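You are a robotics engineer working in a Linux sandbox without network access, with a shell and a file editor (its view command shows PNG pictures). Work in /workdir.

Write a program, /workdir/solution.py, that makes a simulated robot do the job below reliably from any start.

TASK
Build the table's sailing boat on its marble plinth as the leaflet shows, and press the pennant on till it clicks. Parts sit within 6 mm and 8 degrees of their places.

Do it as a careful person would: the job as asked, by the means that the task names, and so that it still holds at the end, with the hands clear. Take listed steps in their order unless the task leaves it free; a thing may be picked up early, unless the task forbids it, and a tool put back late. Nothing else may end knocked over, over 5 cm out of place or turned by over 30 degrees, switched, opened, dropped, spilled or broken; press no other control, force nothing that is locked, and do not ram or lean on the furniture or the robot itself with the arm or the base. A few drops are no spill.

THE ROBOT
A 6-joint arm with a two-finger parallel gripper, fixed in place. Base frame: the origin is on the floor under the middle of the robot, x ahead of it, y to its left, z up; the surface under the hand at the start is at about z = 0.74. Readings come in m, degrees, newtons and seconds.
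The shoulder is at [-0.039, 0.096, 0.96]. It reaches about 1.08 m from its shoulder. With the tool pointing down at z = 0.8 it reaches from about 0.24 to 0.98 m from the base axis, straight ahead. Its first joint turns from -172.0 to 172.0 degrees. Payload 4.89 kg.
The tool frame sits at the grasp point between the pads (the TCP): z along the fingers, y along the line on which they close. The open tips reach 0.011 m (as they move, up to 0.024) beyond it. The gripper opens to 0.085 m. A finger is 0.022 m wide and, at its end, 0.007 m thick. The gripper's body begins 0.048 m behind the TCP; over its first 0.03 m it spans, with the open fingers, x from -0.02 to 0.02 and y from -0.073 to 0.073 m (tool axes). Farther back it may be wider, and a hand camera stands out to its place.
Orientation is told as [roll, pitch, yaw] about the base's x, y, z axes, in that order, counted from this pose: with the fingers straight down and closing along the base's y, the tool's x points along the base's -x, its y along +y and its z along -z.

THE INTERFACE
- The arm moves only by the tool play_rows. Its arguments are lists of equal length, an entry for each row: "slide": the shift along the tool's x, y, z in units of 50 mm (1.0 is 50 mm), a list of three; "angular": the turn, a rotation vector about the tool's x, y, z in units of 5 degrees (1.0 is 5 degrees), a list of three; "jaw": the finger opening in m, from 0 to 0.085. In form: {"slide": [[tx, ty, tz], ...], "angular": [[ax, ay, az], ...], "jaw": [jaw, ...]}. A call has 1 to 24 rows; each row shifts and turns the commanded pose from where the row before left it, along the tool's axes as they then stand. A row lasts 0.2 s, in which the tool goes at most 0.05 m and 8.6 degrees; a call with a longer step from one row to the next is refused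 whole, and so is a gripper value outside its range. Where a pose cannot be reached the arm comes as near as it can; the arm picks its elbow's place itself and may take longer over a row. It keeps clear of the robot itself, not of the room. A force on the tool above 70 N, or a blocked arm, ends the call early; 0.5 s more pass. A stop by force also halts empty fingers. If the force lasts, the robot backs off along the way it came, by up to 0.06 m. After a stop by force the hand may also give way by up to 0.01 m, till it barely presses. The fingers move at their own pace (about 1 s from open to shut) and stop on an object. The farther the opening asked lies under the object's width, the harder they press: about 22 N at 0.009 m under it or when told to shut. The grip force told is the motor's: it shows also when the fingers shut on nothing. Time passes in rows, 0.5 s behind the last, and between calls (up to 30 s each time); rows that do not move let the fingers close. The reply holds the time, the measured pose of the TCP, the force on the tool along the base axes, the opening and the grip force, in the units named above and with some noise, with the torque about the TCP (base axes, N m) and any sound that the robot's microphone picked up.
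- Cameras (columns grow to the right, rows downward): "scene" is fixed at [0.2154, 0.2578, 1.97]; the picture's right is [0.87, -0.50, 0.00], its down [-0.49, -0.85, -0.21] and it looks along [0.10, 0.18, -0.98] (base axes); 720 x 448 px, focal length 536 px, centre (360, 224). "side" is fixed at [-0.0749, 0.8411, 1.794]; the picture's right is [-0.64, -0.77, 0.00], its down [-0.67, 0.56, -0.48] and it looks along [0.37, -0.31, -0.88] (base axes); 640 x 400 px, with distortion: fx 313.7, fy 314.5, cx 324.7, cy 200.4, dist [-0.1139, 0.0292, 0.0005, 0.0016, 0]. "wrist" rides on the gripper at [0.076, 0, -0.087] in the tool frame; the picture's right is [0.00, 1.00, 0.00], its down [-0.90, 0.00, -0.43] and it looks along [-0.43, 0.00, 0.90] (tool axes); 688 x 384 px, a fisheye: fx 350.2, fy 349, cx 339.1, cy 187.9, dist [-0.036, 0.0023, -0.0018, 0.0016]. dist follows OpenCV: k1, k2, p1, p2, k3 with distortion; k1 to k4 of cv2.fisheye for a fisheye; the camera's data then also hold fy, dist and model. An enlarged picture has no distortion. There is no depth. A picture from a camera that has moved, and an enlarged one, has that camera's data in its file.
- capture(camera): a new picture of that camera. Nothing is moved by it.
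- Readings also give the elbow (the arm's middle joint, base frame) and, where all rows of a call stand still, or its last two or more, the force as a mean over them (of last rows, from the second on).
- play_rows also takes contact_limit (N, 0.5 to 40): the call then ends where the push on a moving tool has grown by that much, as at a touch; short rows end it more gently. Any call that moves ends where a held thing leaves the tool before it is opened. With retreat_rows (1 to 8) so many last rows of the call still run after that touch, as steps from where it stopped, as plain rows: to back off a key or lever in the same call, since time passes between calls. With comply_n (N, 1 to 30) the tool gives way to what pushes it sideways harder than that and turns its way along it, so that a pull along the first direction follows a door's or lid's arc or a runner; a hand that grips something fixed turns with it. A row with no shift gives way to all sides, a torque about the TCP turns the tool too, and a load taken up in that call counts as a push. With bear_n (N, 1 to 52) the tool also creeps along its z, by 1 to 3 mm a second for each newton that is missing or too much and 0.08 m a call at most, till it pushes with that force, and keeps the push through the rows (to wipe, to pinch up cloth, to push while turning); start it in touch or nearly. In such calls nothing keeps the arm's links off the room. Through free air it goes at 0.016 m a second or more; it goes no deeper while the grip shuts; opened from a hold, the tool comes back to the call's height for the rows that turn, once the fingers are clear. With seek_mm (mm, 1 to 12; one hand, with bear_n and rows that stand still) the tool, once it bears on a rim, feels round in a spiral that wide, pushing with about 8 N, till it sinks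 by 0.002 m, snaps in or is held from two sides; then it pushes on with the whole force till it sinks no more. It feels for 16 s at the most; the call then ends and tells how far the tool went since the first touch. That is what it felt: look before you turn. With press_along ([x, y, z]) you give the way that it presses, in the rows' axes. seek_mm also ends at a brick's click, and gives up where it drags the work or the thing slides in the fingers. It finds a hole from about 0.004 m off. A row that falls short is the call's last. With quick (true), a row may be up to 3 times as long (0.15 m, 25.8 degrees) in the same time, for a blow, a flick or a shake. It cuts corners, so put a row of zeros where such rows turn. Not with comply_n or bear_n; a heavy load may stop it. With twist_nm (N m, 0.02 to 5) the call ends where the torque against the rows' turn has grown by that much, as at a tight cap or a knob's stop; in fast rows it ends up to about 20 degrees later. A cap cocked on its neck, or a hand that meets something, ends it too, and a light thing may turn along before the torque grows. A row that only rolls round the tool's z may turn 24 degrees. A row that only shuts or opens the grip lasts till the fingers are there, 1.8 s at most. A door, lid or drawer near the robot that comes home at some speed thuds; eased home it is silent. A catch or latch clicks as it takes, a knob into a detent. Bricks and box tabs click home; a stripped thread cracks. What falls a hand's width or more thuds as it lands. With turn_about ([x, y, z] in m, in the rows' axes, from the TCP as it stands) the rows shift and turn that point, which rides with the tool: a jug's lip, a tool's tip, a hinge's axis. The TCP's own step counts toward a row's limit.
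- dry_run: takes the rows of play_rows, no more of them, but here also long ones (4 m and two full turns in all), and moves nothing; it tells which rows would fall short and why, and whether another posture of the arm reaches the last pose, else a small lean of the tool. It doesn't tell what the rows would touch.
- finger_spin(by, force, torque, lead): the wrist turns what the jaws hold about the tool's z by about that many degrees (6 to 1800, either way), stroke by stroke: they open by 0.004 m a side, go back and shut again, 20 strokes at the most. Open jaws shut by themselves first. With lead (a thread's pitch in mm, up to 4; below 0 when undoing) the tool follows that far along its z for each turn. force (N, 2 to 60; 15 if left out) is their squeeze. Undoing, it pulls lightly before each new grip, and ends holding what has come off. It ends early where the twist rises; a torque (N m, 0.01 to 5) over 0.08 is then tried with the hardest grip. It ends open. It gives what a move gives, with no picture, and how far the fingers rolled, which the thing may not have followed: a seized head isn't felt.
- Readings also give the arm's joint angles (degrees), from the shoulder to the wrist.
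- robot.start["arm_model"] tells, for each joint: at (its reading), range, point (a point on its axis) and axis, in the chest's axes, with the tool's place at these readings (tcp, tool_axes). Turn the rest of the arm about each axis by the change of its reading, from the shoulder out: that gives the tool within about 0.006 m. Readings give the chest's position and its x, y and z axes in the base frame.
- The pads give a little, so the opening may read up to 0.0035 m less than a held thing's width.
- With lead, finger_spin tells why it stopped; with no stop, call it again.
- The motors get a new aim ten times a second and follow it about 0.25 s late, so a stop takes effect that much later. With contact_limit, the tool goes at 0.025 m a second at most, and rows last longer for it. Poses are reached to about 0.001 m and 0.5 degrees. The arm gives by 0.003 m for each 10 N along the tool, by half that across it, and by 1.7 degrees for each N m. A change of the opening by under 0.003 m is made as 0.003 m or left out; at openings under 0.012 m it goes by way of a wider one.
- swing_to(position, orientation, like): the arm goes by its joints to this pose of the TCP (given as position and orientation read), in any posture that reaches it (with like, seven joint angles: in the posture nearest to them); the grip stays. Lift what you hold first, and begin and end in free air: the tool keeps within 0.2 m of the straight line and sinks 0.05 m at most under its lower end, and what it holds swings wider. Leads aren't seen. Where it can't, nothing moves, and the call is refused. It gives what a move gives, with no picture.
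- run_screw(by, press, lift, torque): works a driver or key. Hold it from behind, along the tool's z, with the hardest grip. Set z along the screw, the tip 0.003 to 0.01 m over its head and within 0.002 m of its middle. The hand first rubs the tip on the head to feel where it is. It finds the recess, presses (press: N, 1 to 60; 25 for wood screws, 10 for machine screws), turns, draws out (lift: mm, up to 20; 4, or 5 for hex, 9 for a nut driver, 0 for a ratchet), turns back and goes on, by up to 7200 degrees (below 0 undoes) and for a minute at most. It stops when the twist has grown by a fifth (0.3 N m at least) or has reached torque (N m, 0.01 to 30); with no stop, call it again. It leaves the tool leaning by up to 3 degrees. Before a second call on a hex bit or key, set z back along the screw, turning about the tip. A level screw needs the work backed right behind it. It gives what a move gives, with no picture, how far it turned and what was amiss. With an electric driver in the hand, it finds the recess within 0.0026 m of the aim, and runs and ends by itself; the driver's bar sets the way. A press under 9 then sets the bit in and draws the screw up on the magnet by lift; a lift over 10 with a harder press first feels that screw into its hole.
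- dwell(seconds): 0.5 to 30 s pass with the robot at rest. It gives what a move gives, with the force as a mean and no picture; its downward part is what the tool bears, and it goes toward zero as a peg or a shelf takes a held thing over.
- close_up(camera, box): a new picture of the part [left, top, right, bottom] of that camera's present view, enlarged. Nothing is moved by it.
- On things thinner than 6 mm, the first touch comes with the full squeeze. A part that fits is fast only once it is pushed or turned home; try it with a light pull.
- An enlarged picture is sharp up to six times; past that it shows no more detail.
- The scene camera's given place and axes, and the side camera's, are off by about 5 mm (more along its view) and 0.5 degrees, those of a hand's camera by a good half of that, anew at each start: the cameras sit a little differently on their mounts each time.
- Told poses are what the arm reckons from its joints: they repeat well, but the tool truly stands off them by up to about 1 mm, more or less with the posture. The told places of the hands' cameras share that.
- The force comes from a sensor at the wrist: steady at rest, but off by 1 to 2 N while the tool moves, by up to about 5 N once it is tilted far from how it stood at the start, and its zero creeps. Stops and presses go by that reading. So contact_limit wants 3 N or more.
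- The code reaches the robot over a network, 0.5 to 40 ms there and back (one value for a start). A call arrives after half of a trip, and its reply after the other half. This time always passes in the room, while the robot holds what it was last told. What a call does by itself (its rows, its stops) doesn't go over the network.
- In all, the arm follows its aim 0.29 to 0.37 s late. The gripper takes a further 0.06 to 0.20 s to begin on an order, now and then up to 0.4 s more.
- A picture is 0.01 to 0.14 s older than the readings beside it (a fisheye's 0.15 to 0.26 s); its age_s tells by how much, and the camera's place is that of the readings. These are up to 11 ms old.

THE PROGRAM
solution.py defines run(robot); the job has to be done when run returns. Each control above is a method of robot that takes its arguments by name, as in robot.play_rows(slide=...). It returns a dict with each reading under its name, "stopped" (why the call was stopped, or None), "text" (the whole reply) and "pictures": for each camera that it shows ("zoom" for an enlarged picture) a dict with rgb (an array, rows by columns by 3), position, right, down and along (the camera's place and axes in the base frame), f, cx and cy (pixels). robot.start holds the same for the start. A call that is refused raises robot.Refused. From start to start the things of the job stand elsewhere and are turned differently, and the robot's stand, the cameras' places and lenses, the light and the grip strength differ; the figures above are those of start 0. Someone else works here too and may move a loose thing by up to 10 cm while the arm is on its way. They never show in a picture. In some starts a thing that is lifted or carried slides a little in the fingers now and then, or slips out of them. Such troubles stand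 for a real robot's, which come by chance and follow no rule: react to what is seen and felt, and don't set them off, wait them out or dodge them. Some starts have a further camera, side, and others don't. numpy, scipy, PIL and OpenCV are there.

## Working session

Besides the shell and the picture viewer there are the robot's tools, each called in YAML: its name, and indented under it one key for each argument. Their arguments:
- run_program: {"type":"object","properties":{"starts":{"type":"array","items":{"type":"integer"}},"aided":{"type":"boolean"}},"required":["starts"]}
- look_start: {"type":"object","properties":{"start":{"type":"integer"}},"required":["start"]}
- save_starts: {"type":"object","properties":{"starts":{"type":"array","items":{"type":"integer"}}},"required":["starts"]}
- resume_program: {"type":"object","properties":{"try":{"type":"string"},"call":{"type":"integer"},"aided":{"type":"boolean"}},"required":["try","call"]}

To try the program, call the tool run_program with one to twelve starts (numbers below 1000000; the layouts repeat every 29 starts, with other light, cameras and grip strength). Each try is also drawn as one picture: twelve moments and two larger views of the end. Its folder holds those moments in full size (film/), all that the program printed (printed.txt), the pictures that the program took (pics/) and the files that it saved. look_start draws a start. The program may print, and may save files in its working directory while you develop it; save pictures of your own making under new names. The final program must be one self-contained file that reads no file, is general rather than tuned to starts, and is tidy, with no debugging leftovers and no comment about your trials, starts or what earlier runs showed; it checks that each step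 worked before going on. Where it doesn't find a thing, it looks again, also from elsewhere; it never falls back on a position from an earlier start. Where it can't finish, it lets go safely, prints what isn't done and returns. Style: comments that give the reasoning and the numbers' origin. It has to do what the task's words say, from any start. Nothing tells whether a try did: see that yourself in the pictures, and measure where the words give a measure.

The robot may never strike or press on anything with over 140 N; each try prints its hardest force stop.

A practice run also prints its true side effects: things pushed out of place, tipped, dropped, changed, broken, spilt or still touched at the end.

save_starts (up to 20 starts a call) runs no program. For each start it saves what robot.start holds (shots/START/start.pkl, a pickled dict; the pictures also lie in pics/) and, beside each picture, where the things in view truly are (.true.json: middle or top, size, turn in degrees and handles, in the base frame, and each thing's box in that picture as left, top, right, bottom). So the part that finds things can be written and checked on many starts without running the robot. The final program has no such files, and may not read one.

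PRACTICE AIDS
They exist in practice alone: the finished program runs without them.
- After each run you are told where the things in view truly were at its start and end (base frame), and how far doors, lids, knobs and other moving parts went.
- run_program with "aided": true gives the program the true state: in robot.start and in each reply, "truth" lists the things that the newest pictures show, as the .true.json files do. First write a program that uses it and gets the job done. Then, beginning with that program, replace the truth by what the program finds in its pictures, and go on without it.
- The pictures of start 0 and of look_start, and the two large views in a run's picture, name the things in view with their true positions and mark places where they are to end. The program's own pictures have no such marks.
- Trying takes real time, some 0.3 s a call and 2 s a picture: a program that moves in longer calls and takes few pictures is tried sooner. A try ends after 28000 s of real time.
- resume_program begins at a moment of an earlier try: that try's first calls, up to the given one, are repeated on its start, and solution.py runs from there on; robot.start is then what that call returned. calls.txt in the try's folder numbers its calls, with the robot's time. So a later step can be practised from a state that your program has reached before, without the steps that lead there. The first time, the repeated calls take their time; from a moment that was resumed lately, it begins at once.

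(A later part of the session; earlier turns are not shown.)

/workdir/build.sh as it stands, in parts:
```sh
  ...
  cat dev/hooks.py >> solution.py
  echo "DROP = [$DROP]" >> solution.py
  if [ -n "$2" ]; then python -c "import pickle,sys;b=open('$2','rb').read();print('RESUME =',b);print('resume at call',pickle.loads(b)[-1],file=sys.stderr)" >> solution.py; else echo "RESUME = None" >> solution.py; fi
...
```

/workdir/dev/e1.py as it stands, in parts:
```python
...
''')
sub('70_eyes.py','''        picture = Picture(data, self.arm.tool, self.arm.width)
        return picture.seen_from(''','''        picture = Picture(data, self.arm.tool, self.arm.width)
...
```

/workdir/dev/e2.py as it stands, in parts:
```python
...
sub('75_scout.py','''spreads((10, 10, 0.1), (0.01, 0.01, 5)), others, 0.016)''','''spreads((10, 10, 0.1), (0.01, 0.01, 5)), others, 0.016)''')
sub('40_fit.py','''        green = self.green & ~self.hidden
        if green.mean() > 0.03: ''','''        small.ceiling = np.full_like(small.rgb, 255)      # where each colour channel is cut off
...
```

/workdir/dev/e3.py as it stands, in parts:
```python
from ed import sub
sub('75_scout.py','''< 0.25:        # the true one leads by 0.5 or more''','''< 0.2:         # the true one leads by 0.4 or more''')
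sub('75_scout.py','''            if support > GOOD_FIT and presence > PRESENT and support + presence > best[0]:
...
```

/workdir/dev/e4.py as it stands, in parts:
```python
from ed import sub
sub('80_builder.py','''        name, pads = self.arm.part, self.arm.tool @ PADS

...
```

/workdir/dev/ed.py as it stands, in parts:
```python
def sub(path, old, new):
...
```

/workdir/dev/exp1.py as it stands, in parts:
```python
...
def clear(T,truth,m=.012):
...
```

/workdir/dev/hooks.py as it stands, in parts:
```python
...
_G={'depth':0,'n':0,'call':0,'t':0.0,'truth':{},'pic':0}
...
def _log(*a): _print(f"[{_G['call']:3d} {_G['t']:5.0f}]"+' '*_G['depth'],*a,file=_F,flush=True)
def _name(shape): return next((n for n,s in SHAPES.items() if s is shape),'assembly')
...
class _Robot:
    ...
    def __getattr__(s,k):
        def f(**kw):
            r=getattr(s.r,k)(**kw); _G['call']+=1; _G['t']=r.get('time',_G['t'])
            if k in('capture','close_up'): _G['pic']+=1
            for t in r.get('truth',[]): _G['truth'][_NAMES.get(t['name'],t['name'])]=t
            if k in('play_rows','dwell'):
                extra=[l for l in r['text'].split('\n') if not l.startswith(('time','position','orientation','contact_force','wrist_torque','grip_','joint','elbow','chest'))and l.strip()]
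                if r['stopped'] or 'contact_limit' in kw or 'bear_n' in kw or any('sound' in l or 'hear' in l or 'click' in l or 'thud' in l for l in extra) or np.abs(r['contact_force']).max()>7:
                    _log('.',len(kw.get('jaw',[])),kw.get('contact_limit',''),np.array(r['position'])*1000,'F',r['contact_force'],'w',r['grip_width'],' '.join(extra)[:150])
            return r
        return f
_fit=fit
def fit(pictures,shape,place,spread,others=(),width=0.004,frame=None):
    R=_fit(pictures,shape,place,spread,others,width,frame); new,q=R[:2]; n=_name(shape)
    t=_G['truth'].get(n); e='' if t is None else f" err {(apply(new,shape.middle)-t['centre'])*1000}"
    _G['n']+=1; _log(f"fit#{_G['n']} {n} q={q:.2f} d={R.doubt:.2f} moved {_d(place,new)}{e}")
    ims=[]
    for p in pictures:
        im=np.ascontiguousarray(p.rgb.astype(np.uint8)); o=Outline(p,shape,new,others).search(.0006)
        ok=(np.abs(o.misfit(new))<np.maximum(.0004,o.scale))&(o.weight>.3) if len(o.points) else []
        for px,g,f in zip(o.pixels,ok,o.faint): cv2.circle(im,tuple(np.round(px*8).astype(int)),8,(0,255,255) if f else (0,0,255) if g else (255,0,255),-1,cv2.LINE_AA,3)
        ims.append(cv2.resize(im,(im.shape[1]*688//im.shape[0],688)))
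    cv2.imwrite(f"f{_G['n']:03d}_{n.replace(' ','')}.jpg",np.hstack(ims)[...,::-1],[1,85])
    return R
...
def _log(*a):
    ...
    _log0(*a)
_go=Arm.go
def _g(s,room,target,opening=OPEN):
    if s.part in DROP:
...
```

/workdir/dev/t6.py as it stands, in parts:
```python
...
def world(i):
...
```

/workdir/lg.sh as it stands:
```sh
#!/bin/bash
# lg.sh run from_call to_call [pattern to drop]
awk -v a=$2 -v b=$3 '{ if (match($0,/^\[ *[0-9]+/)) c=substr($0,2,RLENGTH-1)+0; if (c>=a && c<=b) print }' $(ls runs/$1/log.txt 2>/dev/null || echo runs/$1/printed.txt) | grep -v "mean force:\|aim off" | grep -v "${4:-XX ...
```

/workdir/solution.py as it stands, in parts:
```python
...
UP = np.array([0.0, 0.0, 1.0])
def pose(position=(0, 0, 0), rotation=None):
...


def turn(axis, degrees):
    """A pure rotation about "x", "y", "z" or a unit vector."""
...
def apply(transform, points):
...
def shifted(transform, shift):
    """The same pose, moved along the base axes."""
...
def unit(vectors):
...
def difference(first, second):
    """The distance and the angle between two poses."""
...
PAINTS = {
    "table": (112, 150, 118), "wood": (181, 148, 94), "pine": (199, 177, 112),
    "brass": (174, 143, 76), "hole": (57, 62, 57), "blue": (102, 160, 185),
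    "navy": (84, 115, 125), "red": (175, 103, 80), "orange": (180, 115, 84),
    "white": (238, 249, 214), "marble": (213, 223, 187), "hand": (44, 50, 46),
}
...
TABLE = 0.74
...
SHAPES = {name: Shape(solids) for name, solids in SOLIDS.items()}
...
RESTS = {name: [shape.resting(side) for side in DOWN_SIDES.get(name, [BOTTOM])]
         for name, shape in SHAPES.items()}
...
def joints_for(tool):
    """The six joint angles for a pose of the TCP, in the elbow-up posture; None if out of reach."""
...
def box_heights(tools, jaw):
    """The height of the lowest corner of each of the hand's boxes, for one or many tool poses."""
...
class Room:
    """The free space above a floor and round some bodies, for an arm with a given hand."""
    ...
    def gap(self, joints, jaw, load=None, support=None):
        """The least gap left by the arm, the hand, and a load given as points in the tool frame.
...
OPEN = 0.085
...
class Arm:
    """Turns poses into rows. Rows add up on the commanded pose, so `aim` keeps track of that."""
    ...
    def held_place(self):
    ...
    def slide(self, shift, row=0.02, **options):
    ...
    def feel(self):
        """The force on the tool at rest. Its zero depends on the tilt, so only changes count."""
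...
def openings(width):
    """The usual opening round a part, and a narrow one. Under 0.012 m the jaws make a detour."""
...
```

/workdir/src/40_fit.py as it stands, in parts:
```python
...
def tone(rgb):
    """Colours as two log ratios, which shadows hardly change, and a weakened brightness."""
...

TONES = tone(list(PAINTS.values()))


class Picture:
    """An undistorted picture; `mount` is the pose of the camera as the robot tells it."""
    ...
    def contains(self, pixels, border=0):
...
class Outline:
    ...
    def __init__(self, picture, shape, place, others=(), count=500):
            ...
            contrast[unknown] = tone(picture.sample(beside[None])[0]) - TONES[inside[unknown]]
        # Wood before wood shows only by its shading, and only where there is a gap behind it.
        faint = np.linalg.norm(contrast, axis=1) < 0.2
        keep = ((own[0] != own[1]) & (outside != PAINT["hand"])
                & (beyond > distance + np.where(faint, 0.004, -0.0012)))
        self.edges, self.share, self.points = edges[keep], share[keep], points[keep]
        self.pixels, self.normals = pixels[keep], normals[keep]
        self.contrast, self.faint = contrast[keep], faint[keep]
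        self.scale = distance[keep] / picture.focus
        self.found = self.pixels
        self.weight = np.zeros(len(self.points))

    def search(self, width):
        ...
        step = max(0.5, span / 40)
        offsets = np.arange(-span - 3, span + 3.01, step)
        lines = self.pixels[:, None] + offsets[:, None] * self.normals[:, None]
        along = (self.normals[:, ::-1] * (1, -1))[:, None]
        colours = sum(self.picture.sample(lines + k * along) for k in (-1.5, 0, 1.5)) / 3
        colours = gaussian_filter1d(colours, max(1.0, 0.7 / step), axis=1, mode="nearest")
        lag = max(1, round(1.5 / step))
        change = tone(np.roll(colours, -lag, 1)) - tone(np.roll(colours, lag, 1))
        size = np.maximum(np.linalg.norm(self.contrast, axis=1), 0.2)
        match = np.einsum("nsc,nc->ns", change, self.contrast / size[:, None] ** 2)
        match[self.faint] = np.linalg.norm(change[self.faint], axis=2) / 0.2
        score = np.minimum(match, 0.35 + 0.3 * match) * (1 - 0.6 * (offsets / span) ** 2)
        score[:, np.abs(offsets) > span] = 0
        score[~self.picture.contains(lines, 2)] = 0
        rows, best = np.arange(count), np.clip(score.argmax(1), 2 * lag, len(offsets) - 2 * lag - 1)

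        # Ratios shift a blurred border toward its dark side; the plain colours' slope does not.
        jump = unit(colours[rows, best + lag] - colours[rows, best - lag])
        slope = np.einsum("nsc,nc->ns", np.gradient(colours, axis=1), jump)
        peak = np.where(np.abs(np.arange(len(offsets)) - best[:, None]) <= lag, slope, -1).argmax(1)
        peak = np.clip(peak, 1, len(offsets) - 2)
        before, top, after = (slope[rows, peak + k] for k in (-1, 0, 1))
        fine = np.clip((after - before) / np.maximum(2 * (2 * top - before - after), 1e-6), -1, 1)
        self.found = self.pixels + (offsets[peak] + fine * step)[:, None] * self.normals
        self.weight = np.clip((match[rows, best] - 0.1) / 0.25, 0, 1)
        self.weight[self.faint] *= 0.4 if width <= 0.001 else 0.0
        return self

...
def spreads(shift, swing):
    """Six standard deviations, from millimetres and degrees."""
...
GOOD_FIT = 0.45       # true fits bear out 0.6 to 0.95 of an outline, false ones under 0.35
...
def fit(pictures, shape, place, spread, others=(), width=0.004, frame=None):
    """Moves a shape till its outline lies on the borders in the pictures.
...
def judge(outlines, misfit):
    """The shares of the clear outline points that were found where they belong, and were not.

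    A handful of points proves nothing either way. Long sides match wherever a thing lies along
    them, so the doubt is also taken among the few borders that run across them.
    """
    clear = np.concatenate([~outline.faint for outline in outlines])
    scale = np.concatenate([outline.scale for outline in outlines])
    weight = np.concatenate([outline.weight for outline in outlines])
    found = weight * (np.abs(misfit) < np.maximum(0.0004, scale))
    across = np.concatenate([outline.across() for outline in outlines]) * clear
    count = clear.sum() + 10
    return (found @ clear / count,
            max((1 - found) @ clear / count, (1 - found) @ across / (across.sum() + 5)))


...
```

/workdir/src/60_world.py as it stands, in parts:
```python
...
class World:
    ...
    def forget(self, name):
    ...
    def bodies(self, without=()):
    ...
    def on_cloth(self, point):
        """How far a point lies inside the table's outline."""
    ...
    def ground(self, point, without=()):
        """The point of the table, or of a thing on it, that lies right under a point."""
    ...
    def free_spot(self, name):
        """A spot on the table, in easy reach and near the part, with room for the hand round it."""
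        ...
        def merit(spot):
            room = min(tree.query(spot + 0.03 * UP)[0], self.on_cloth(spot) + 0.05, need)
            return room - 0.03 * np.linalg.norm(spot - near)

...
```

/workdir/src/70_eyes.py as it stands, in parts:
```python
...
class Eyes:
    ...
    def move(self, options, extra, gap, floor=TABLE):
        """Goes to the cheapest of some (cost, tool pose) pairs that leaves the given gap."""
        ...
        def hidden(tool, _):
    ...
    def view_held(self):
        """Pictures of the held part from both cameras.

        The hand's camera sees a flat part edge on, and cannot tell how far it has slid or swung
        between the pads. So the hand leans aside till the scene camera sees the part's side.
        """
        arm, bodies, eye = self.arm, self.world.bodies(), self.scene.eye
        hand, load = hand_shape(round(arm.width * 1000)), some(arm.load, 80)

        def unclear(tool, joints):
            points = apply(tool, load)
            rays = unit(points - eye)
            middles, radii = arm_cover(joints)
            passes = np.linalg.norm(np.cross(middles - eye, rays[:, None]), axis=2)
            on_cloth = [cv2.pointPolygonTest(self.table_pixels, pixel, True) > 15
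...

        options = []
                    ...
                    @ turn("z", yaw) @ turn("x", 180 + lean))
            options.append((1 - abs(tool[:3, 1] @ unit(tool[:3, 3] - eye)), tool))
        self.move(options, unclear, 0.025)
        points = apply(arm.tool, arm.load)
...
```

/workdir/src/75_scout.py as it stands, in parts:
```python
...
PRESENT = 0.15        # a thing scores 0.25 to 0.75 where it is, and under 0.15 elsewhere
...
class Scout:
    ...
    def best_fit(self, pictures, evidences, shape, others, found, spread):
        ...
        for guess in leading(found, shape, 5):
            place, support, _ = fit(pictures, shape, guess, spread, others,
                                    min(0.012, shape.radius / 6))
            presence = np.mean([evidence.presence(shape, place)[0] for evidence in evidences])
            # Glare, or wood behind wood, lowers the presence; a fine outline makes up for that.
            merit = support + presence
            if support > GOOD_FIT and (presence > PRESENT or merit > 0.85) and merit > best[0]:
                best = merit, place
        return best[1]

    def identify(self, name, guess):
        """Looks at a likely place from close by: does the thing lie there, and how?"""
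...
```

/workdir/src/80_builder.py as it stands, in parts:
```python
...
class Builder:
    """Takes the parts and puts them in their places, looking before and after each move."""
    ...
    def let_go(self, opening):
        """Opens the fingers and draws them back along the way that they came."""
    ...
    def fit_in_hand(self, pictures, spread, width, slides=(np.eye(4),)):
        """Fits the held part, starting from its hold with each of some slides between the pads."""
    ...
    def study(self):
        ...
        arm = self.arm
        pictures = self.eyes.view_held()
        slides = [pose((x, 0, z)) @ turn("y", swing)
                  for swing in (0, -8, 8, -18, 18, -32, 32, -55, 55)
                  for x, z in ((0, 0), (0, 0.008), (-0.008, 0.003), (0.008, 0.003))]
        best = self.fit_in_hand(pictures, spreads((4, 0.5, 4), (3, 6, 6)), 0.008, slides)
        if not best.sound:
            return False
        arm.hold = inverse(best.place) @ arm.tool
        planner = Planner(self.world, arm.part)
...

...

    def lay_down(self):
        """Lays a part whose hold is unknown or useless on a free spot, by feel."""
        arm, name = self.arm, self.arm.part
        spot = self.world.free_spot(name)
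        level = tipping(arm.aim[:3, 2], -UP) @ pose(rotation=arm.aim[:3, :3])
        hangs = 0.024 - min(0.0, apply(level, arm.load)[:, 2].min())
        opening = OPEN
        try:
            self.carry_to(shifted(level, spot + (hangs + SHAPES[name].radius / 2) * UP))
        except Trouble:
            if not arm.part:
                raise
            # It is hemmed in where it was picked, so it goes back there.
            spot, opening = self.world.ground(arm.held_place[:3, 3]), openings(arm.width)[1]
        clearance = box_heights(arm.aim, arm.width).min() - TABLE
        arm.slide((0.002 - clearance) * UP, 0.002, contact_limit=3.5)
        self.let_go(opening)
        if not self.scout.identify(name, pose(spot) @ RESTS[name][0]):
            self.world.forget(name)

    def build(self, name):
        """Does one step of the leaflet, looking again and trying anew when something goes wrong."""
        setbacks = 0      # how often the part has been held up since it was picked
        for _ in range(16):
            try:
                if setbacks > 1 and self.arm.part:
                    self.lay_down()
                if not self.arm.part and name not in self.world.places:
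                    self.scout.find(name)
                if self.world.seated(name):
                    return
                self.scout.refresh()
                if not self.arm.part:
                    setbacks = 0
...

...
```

```bash
cd /workdir; ./lg.sh 028_start39 360 410 'presence|feel' | awk '!/fit#/ || /q=0\.[5-9]/' | cut -c1-170 | head -50; echo;  ./lg.sh 028_start42 200 250 'presence|feel' | awk '!/fit#/ || /q=0\.[5-9]/' | cut -c1-170 | head -50; grep -a "pennant" runs/028_start33/log.txt | cut -c1-170 | tail -12
```

```text
[360   583]    feel [ 0.33 -0.81  0.24] [308.7 665.8 936.6] 0.0228
[363   587]   feel [-0.14 -0.25  0.14] [308.7 666.  944.8] 0.0108
[365   590]   feel [ 0.65 -0.7  -0.53] [308.6 665.9 979. ] 0.0108
[365   590]  take_aim 0.35
[368   595]   fit#108 main sail q=0.84 d=0.16 moved [-0.31  0.58  0.17] [-0.11  0.02 -0.25] err [0.34 1.39 0.5 ]
[368   595]   fit#109 hull q=0.81 d=0.31 moved [-0.4   0.22  0.81] [-0.    0.    0.04] err [0.29 1.01 0.58]
[368   595]  take_aim -> True
[368   595]  lower
[374   602]   . 24 4 [ 481.6  445.8 1024.7] F [0.6, -0.5, 1.2] w 0.0108 TOUCH 6
[375   604]   . 24 7 [ 481.6  445.9 1024.7] F [0.7, -0.6, 1.1] w 0.0108 TOUCH 6
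[381   614]   . 24 4 [ 481.6  443.8 1004.8] F [0.1, -0.9, 2.7] w 0.0108 
[382   615]   . 24 4 [ 481.5  443.8 1004.8] F [0.3, -0.8, 1.4] w 0.0108 TOUCH 4
[383   616]   . 24 7 [ 481.5  443.8 1004.8] F [0.6, -0.6, 1.6] w 0.0108 TOUCH 6
[385   620]  lower -> False
[385   620]  study
[390   630]   fit#110 main sail q=0.97 d=0.02 moved [1.18 0.24 0.17] [-0.04  0.08  0.04] err [0.08 0.74 0.06]
[390   630]  study -> True
[390   630]  take_aim 0.6
[393   636]   fit#111 main sail q=0.89 d=0.10 moved [-0.94  0.07 -0.17] [-0.13  0.09 -0.04] err [0.5  0.6  0.14]
[393   636]   fit#112 hull q=0.84 d=0.34 moved [ 0.17 -0.27  0.21] [ 0.   -0.    0.03] err [0.22 0.7  0.79]
[393   636]  take_aim -> True
[393   636]  lower
[396   645]   . 24 4 [ 481.4  446.1 1004.3] F [0.8, -1.6, 0.0] w 0.0108 
[397   650]   . 24 4 [481.3 445.7 982.6] F [0.3, -0.2, 1.8] w 0.0108 TOUCH 24
[397   650]  lower -> True
[397   650]  release
[399   653]   measure main sail
[402   657]    fit#113 main sail q=0.96 d=0.07 moved [-0.12 -0.11 -0.9 ] [ 0.38 -2.46 -0.02] err [-0.56 -0.06 -0.21]
[402   657]   measure -> True
[402   657] DONE main sail [-0.12 -0.11 -0.9 ] [ 0.38 -2.46 -0.02] cpu 78 pics 65
[402   657] build pennant
[402   657]  refresh
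[403   657]  presence asse 0.43/0.5, sail 0.00/0.0, asse 0.80/1.0
[403   657]  pick pennant
[403   657]   route
[403   657]   route -> main sail w 0.015 tcp [-0.    0.   27.96] z [ 0.  0. -1.] 0.2s
[406   662]   fit#114 pennant q=0.95 d=0.05 moved [-0.31  0.24  0.34] [0.15 1.38 0.03] err [0.51 0.14 0.67]
[406   662]   grasp 0.015
[409   666]    . 8 5 [528.4 122.9 811. ] F [0.6, -0.4, -0.2] w 0.0268 
[410   668]    . 6 5 [528.6 122.6 799.6] F [0.4, -0.5, 1.0] w 0.0268 

[205   358]   . 24 4 [709.4 280.5 873.6] F [-1.8, 3.5, -1.0] w 0.0316 TOUCH 4
[206   359]   . 24 7 [709.4 281.  873.4] F [-2.0, 4.0, -0.8] w 0.0316 TOUCH 5
[212   366]   . 24 4 [710.9 281.3 873.5] F [-2.0, 3.9, -1.0] w 0.0316 TOUCH 6
[213   367]   . 24 7 [710.8 282.  873.1] F [-2.0, 3.9, -0.4] w 0.0316 TOUCH 5
[219   373]   . 24 4 [709.1 282.4 873.1] F [-1.7, 3.5, -0.6] w 0.0316 TOUCH 6
[220   375]   . 24 7 [709.4 282.7 872.9] F [-1.9, 3.8, -0.7] w 0.0316 TOUCH 5
[226   381]   . 24 4 [708.5 280.7 873.3] F [-1.7, 3.2, -0.6] w 0.0316 TOUCH 7
[227   383]   . 24 7 [708.6 281.3 872.8] F [-1.8, 4.0, -0.5] w 0.0316 TOUCH 5
[229   385]  lower -> False
[229   385]  study
[234   396]   fit#88 wheel q=0.86 d=0.17 moved [1.94 1.12 1.95] [-1.53 -4.8   2.58] err [-0.98 -1.69 -0.17]
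[234   396]  study -> True
[234   396]  take_aim 0.6
[238   404]   fit#89 wheel q=0.84 d=0.14 moved [-0.27 -1.61 -1.24] [-1.71  0.4  -0.28] err [-0.79  0.35  0.27]
[238   404]   fit#90 hull q=0.87 d=0.18 moved [0.04 0.02 0.08] [ 0.01 -0.01 -0.02] err [-1.03 -0.3  -0.75]
[238   404]  take_aim -> True
[238   404]  lower
[241   412]   . 24 4 [709.1 279.8 855.7] F [-0.3, 4.1, -0.7] w 0.0316 
[242   414]   . 6 4 [709.3 280.2 853.3] F [-1.0, 2.8, 0.1] w 0.0316 TOUCH 6
[242   414]  lower -> True
[242   414]  release
[244   417]   measure wheel
[247   421]    fit#91 wheel q=0.87 d=0.10 moved [-0.22  0.04  1.37] [ 0.02 -2.1   0.07] err [-0.21 -0.77  0.63]
[247   421]   measure -> True
[247   421] DONE wheel [-0.22  0.04  1.37] [ 0.02 -2.1   0.07] cpu 69 pics 38
[247   421] build rudder
[247   421]  refresh
[248   421]  presence asse 0.64/0.7, asse 0.70/1.0, asse 0.76/0.7, rudd 0.00/0.0
[248   421]  pick rudder
[248   421]   route
[248   421]   route -> None w 0.042 tcp [-13.    17.84  11.3 ] z [ 0. -1.  0.] 2.4s
[388   620]   fit#109 pennant q=0.34 d=0.62 moved [ 0.05 -0.01  0.08] [-0.1   0.04  0.11] err [-3.94 -3.49  1.47]
[388   620]   fit#110 pennant q=0.51 d=0.45 moved [ 0.05 -0.01  0.06] [-0.16  0.05 -6.28] err [-0.27 -0.42  1.44]
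[388   620]   fit#111 pennant q=0.33 d=0.63 moved [ 0.04 -0.    0.04] [-0.08  0.03 -0.02] err [-4.67 -4.34  1.45]
[388   620]   fit#112 pennant q=0.91 d=0.03 moved [ 0.01 -0.06 -0.03] [-0.43 -0.14 -4.36] err [0.73 0.22 1.29]
[397   635]   measure pennant
[400   639]    fit#114 pennant q=0.90 d=0.17 moved [0.06 0.89 1.54] [-0.18 -0.47 -3.6 ] err [ 0.98  1.34 -0.67]
[400   639] DONE pennant [0.06 0.89 1.54] [-0.18 -0.47 -3.6 ] cpu 73 pics 60
[400   639] press_pennant
[415   661] press_pennant -> True
[443   703] measure pennant
[446   705]  fit#127 pennant q=0.90 d=0.17 moved [-0.52 -0.95 -1.45] [ 0.18 -0.1  -0.11] err [0.52 0.63 0.37]
The boat is built, and its pennant has clicked.
```

```bash
cd /workdir; ./build.sh; cp solution.py dev/old1.py; cd dev; cat lib.py; cat > /tmp/e.py <<'EOF'
from ed import sub
sub('40_fit.py','''        size = np.maximum(np.linalg.norm(self.contrast, axis=1), 0.2)
        match = np.einsum("nsc,nc->ns", change, self.contrast / size[:, None] ** 2)
        match[self.faint] = np.linalg.norm(change[self.faint], axis=2) / 0.2
        score = np.minimum(match, 0.35 + 0.3 * match) * (1 - 0.6 * (offsets / span) ** 2)
        score[:, np.abs(offsets) > span] = 0
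        score[~self.picture.contains(lines, 2)] = 0
''','''        change[(np.abs(offsets) > span) | ~self.picture.contains(lines, 2)] = 0
        size = np.maximum(np.linalg.norm(self.contrast, axis=1), 0.2)
        match = np.einsum("nsc,nc->ns", change, self.contrast / size[:, None] ** 2)
        # Glare and deep shadow take a border's colours. Right at its place, any strong one will do.
        narrow = width <= 0.001
        pale = self.faint | (narrow & (match.max(1) < 0.2))
        strong = np.where(self.faint, 0.2, 0.6)[:, None]
        match[pale] = (np.linalg.norm(change, axis=2) / strong)[pale]
        score = np.minimum(match, 0.35 + 0.3 * match) * (1 - 0.6 * (offsets / span) ** 2)
''')
sub('40_fit.py','''        self.weight[self.faint] *= 0.4 if width <= 0.001 else 0.0
''','''        self.weight[pale] *= PALE_WEIGHT * narrow
''')
sub('40_fit.py','''TONES = tone(list(PAINTS.values()))
''','''TONES = tone(list(PAINTS.values()))
PALE_WEIGHT = 0.4     # how much a border counts whose colours say nothing
''')
sub('40_fit.py','''        self.scale = distance[keep] / picture.focus
''','''        self.scale = distance[keep] / picture.focus
        lengthwise = np.argmax(shape.high - shape.low)
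        self.station = ((self.points - shape.low) / (shape.high - shape.low))[:, lengthwise]
''')
sub('40_fit.py','''    A handful of points proves nothing either way. Long sides match wherever a thing lies along
    them, so the doubt is also taken among the few borders that run across them.
    """
''','''    A handful of points proves nothing either way. Long sides match wherever a thing lies along
    them, and the wheel's rim however it is turned. So the doubt is also taken among the few
    borders that run across the long sides, and in either end of the shape alone.
    """
''')
sub('40_fit.py','''    across = np.concatenate([outline.across() for outline in outlines]) * clear
    count = clear.sum() + 10
    return (found @ clear / count,
            max((1 - found) @ clear / count, (1 - found) @ across / (across.sum() + 5)))
''','''    missing = np.maximum(0, 1 - found / PALE_WEIGHT)
    across = np.concatenate([outline.across() for outline in outlines])
    station = np.concatenate([outline.station for outline in outlines])
    groups = clear * np.array([clear, 2 * across, station < 1 / 3, station > 2 / 3])
    return found @ clear / (clear.sum() + 10), np.max(groups @ missing / (groups.sum(1) + 10))
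''')
sub('75_scout.py','''            place, support, _ = fit(pictures, shape, guess, spread, others,
                                    min(0.012, shape.radius / 6))
            presence = np.mean([evidence.presence(shape, place)[0] for evidence in evidences])
            # Glare, or wood behind wood, lowers the presence; a fine outline makes up for that.
            merit = support + presence
            if support > GOOD_FIT and (presence > PRESENT or merit > 0.85) and merit > best[0]:
                best = merit, place
''','''            one = fit(pictures, shape, guess, spread, others, min(0.012, shape.radius / 6))
            presence = np.mean([evidence.presence(shape, one.place)[0] for evidence in evidences])
            # Glare, or wood behind wood, lowers the presence; a fine outline makes up for that.
            merit = one.support + presence
            if one.sound and (presence > PRESENT or merit > 0.85) and merit > best[0]:
                best = merit, one.place
''')
sub('70_eyes.py','''        between the pads. So the hand leans aside till the scene camera sees the part's side.
        """''','''        between the pads. So the hand leans aside till the scene camera sees the part's side.
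        It stays well over the table, and each new call looks from a new angle.
        """''')
sub('70_eyes.py','''            options.append((1 - abs(tool[:3, 1] @ unit(tool[:3, 3] - eye)), tool))
''','''            if difference(tool, arm.tool)[1] > 40:
                edgewise = 1 - abs(tool[:3, 1] @ unit(tool[:3, 3] - eye))
                options.append((edgewise + 5 * max(0, 0.25 - self.world.on_cloth(tool[:3, 3])), tool))
''')
sub('70_eyes.py','''                options.append((edgewise + 5 * max(0, 0.25 - self.world.on_cloth(tool[:3, 3])), tool))
''','''                near_edge = max(0, 0.25 - self.world.on_cloth(tool[:3, 3]))
                options.append((edgewise + 5 * near_edge, tool))
''')
sub('80_builder.py','''        pictures = self.eyes.view_held()
        slides''','''        slides''')
sub('80_builder.py','''        best = self.fit_in_hand(pictures, spreads((4, 0.5, 4), (3, 6, 6)), 0.008, slides)
        if not best.sound:
            return False
''','''        spread = spreads((4, 0.5, 4), (3, 6, 6))
        for _ in range(3):
            best = self.fit_in_hand(self.eyes.view_held(), spread, 0.008, slides)
            if best.sound:
                break
        else:
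            return False
''')
s=open('/workdir/src/80_builder.py').read()
old=s[s.index('    def lay_down(self):'):s.index('    def build(self, name):')]
sub('80_builder.py',old,'''    def lay_down(self):
        """Lays a part whose hold is unknown or useless on a free spot, by feel.

        The hand leans so that the part has least to fall: a mast that topples jumps far.
        """
        arm, name, room = self.arm, self.arm.part, Room(self.world.bodies())
        spot, opening, load = self.world.free_spot(name), OPEN, arm.load
        depth = 0.02 + SHAPES[name].radius / 2        # the part may hang lower than is thought
        options = []
        for yaw, lean in product(range(0, 360, 30), (0, -30, 30, -55, 55)):
            tool = turn("z", yaw) @ turn("y", 180 + lean)
            points = apply(tool, load)
            fall = points[:, 2].mean() - min(points[:, 2].min(), box_heights(tool, 0).min() - 0.003)
            options.append((20 * fall, shifted(tool, spot - points.mean(0) + (fall + depth) * UP)))

        def blocked(tool, _):
            joints = joints_for(shifted(tool, -depth * UP))
            return 0 if joints is not None and room.gap(joints, OPEN) > 0.002 else np.inf

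        try:
            self.eyes.move(options, blocked, 0.012)
        except Trouble:
            if not arm.part:
                raise
            # It is hemmed in where it was picked, so it goes back there.
            spot, opening = self.world.ground(arm.held_place[:3, 3]), openings(arm.width)[1]
            depth = box_heights(arm.aim, arm.width).min() - TABLE - 0.002
        arm.slide(-depth * UP, 0.002, contact_limit=3.5)
        self.let_go(opening)
        if not self.scout.identify(name, pose(spot) @ RESTS[name][0]):
            self.world.forget(name)

''')
sub('60_world.py','''self.on_cloth(spot) + 0.05, need)''','''self.on_cloth(spot) + 0.02, need)''')
sub('/workdir/dev/hooks.py','''            if k in('capture','close_up'): _G['pic']+=1
''','''            if k in('capture','close_up'):
                _G['pic']+=1
                for v in r['pictures'].values(): v['call']=_G['call']
''')
sub('/workdir/dev/hooks.py','''_fit=fit
''','''_pinit=Picture.__init__
def _pi(s,data,*a): _pinit(s,data,*a); s.call=data.get('call',0); s.jaw=a[1] if a else None
Picture.__init__=_pi
_C=open('corpus.pk','wb')
def _bodies(b): return [(_name(s),p) for s,p in b]
def _record(pictures,shape,place,spread,others,width,frame,t,new):
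    import sys
    f=sys._getframe(); st=[]
    while f: st.append(f.f_code.co_name); f=f.f_back
    ps=[dict(call=p.call,camera=p.camera,play=p.play,hidden=np.packbits(p.hidden) if p.hidden.any() else None,cloth=p.cloth,jaw=p.jaw,hand=_bodies(p.hand)) for p in pictures]
    _pickle.dump(dict(n=_G['n']+1,pics=ps,name=_name(shape),place=place,spread=spread,others=_bodies(others),width=width,frame=frame,truth=t,new=new,stack=st),_C); _C.flush()
_fit=fit
''')
sub('/workdir/dev/hooks.py','''    t=_G['truth'].get(n); e=''','''    _record(pictures,shape,place,spread,others,width,frame,_G['truth'].get(n),new)
    t=_G['truth'].get(n); e=''')
sub('/workdir/dev/hooks.py','''_go=Arm.go
''','''_study=Builder.study
def _st(s):
    if s.arm.part in LAY: LAY.remove(s.arm.part); _log('TEST LAY'); return False
    return _study(s)
Builder.study=_st
_aim=Builder.take_aim
def _ta(s,d): return _aim(s,d) and s.arm.part not in LAY
Builder.take_aim=_ta
_go=Arm.go
''')
EOF
PYTHONPATH=.:$PYTHONPATH python /tmp/e.py; cd ..; sed -i 's|  echo "DROP = \[$DROP\]" >> solution.py|  echo "DROP = [$DROP]; LAY = [$LAY]" >> solution.py|' build.sh; awk 'length>100{print FILENAME":"FNR": "$0}' src/*.py; LAY='"jib","mizzen","main sail"' ./build.sh dev runs/028_start35/state_rudder.pkl; tail -3 solution.py | cut -c1-100; df -h . | tail -1
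```

```text
import sys,pickle,json,time,os,glob
sys.path[:0]=['/workdir','/workdir/dev']
for _f in sorted(glob.glob('/workdir/src/*.py')): exec(compile(open(_f).read(),_f,'exec'))
from mont import mont
np.set_printoptions(precision=3,suppress=True,linewidth=200)
def overlay(pic,bodies,only=None,r=8,im=None,col=(255,0,255)):
    im=np.ascontiguousarray(pic.rgb.astype(np.uint8)) if im is None else im
    for k,(sh,pl) in enumerate(bodies):
        if only is not None and k not in only: continue
        o=Outline(pic,sh,pl,bodies[:k]+bodies[k+1:]+pic.hand)
        for p in o.pixels: cv2.circle(im,tuple(np.round(p*8).astype(int)),r,col,-1,cv2.LINE_AA,3)
    return im
NAMES={'boat hull':'hull','blue cabin':'cabin','red lifebuoy':'lifebuoy','steering wheel':'wheel','boat rudder':'rudder','blue mizzen sail':'mizzen','orange jib sail':'jib','white main sail':'main sail','red pennant':'pennant','sail block':'sail block','fittings block':'fittings block','marble plinth':'plinth','leaflet':'leaflet'}
def truth(i):
    th={}
    for f in glob.glob(f'/workdir/shots/{i}/pics/*.true.json'):
        for x in json.load(open(f))['things']: th[NAMES.get(x['name'],x['name'])]=x
    return th
def start(i): return pickle.load(open(f'/workdir/shots/{i}/start.pkl','rb'))
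from PIL import Image as _Image
def picfile(run,call):
    calls=[l.split() for l in open(f'/workdir/runs/{run}/calls.txt') if l[0].isdigit()]
    k=sum(1 for c in calls if int(c[0])<=call and c[-1] in('capture','close_up'))
    return [f for f in sorted(glob.glob(f'/workdir/runs/{run}/pics/*.json'),key=lambda f:int(os.path.basename(f).split('_')[0])) if not os.path.basename(f).startswith('000') and 'true' not in f][k-1]
def loadpic(f,jaw=.085,fix=np.eye(4)):
    d=json.load(open(f)); d['rgb']=np.array(_Image.open(f[:-4]+'png').convert('RGB'))
    p=Picture(d); p=Picture(d,p.mount@inverse(CAMERA),jaw); return p.seen_from(p.mount@fix)
def loadstate(run,name):
    places,cloth,wf,sc,tp,call=pickle.load(open(f'/workdir/runs/{run}/state_{name.replace(" ","")}.pkl','rb'))
    w=World(); w.cloth=cloth
    for n in ["leaflet","plinth",*SPARE_X,*STEPS]:
        if n in places: w.set(n,places[n].copy())
    return w,wf
    _log('end cpu',_time.process_time(),'pics',_G['pic'])
DROP = []; LAY = ["jib","mizzen","main sail"]
RESUME = b'\x80\x04\x95Z\x0c\x00\x00\x00\x00\x00\x00(}\x94(\x8c\x07leaflet\x94\x8c\x16numpy._core.mu
/dev/vda        252G  4.6G   77G   6% /resume at call 364
```

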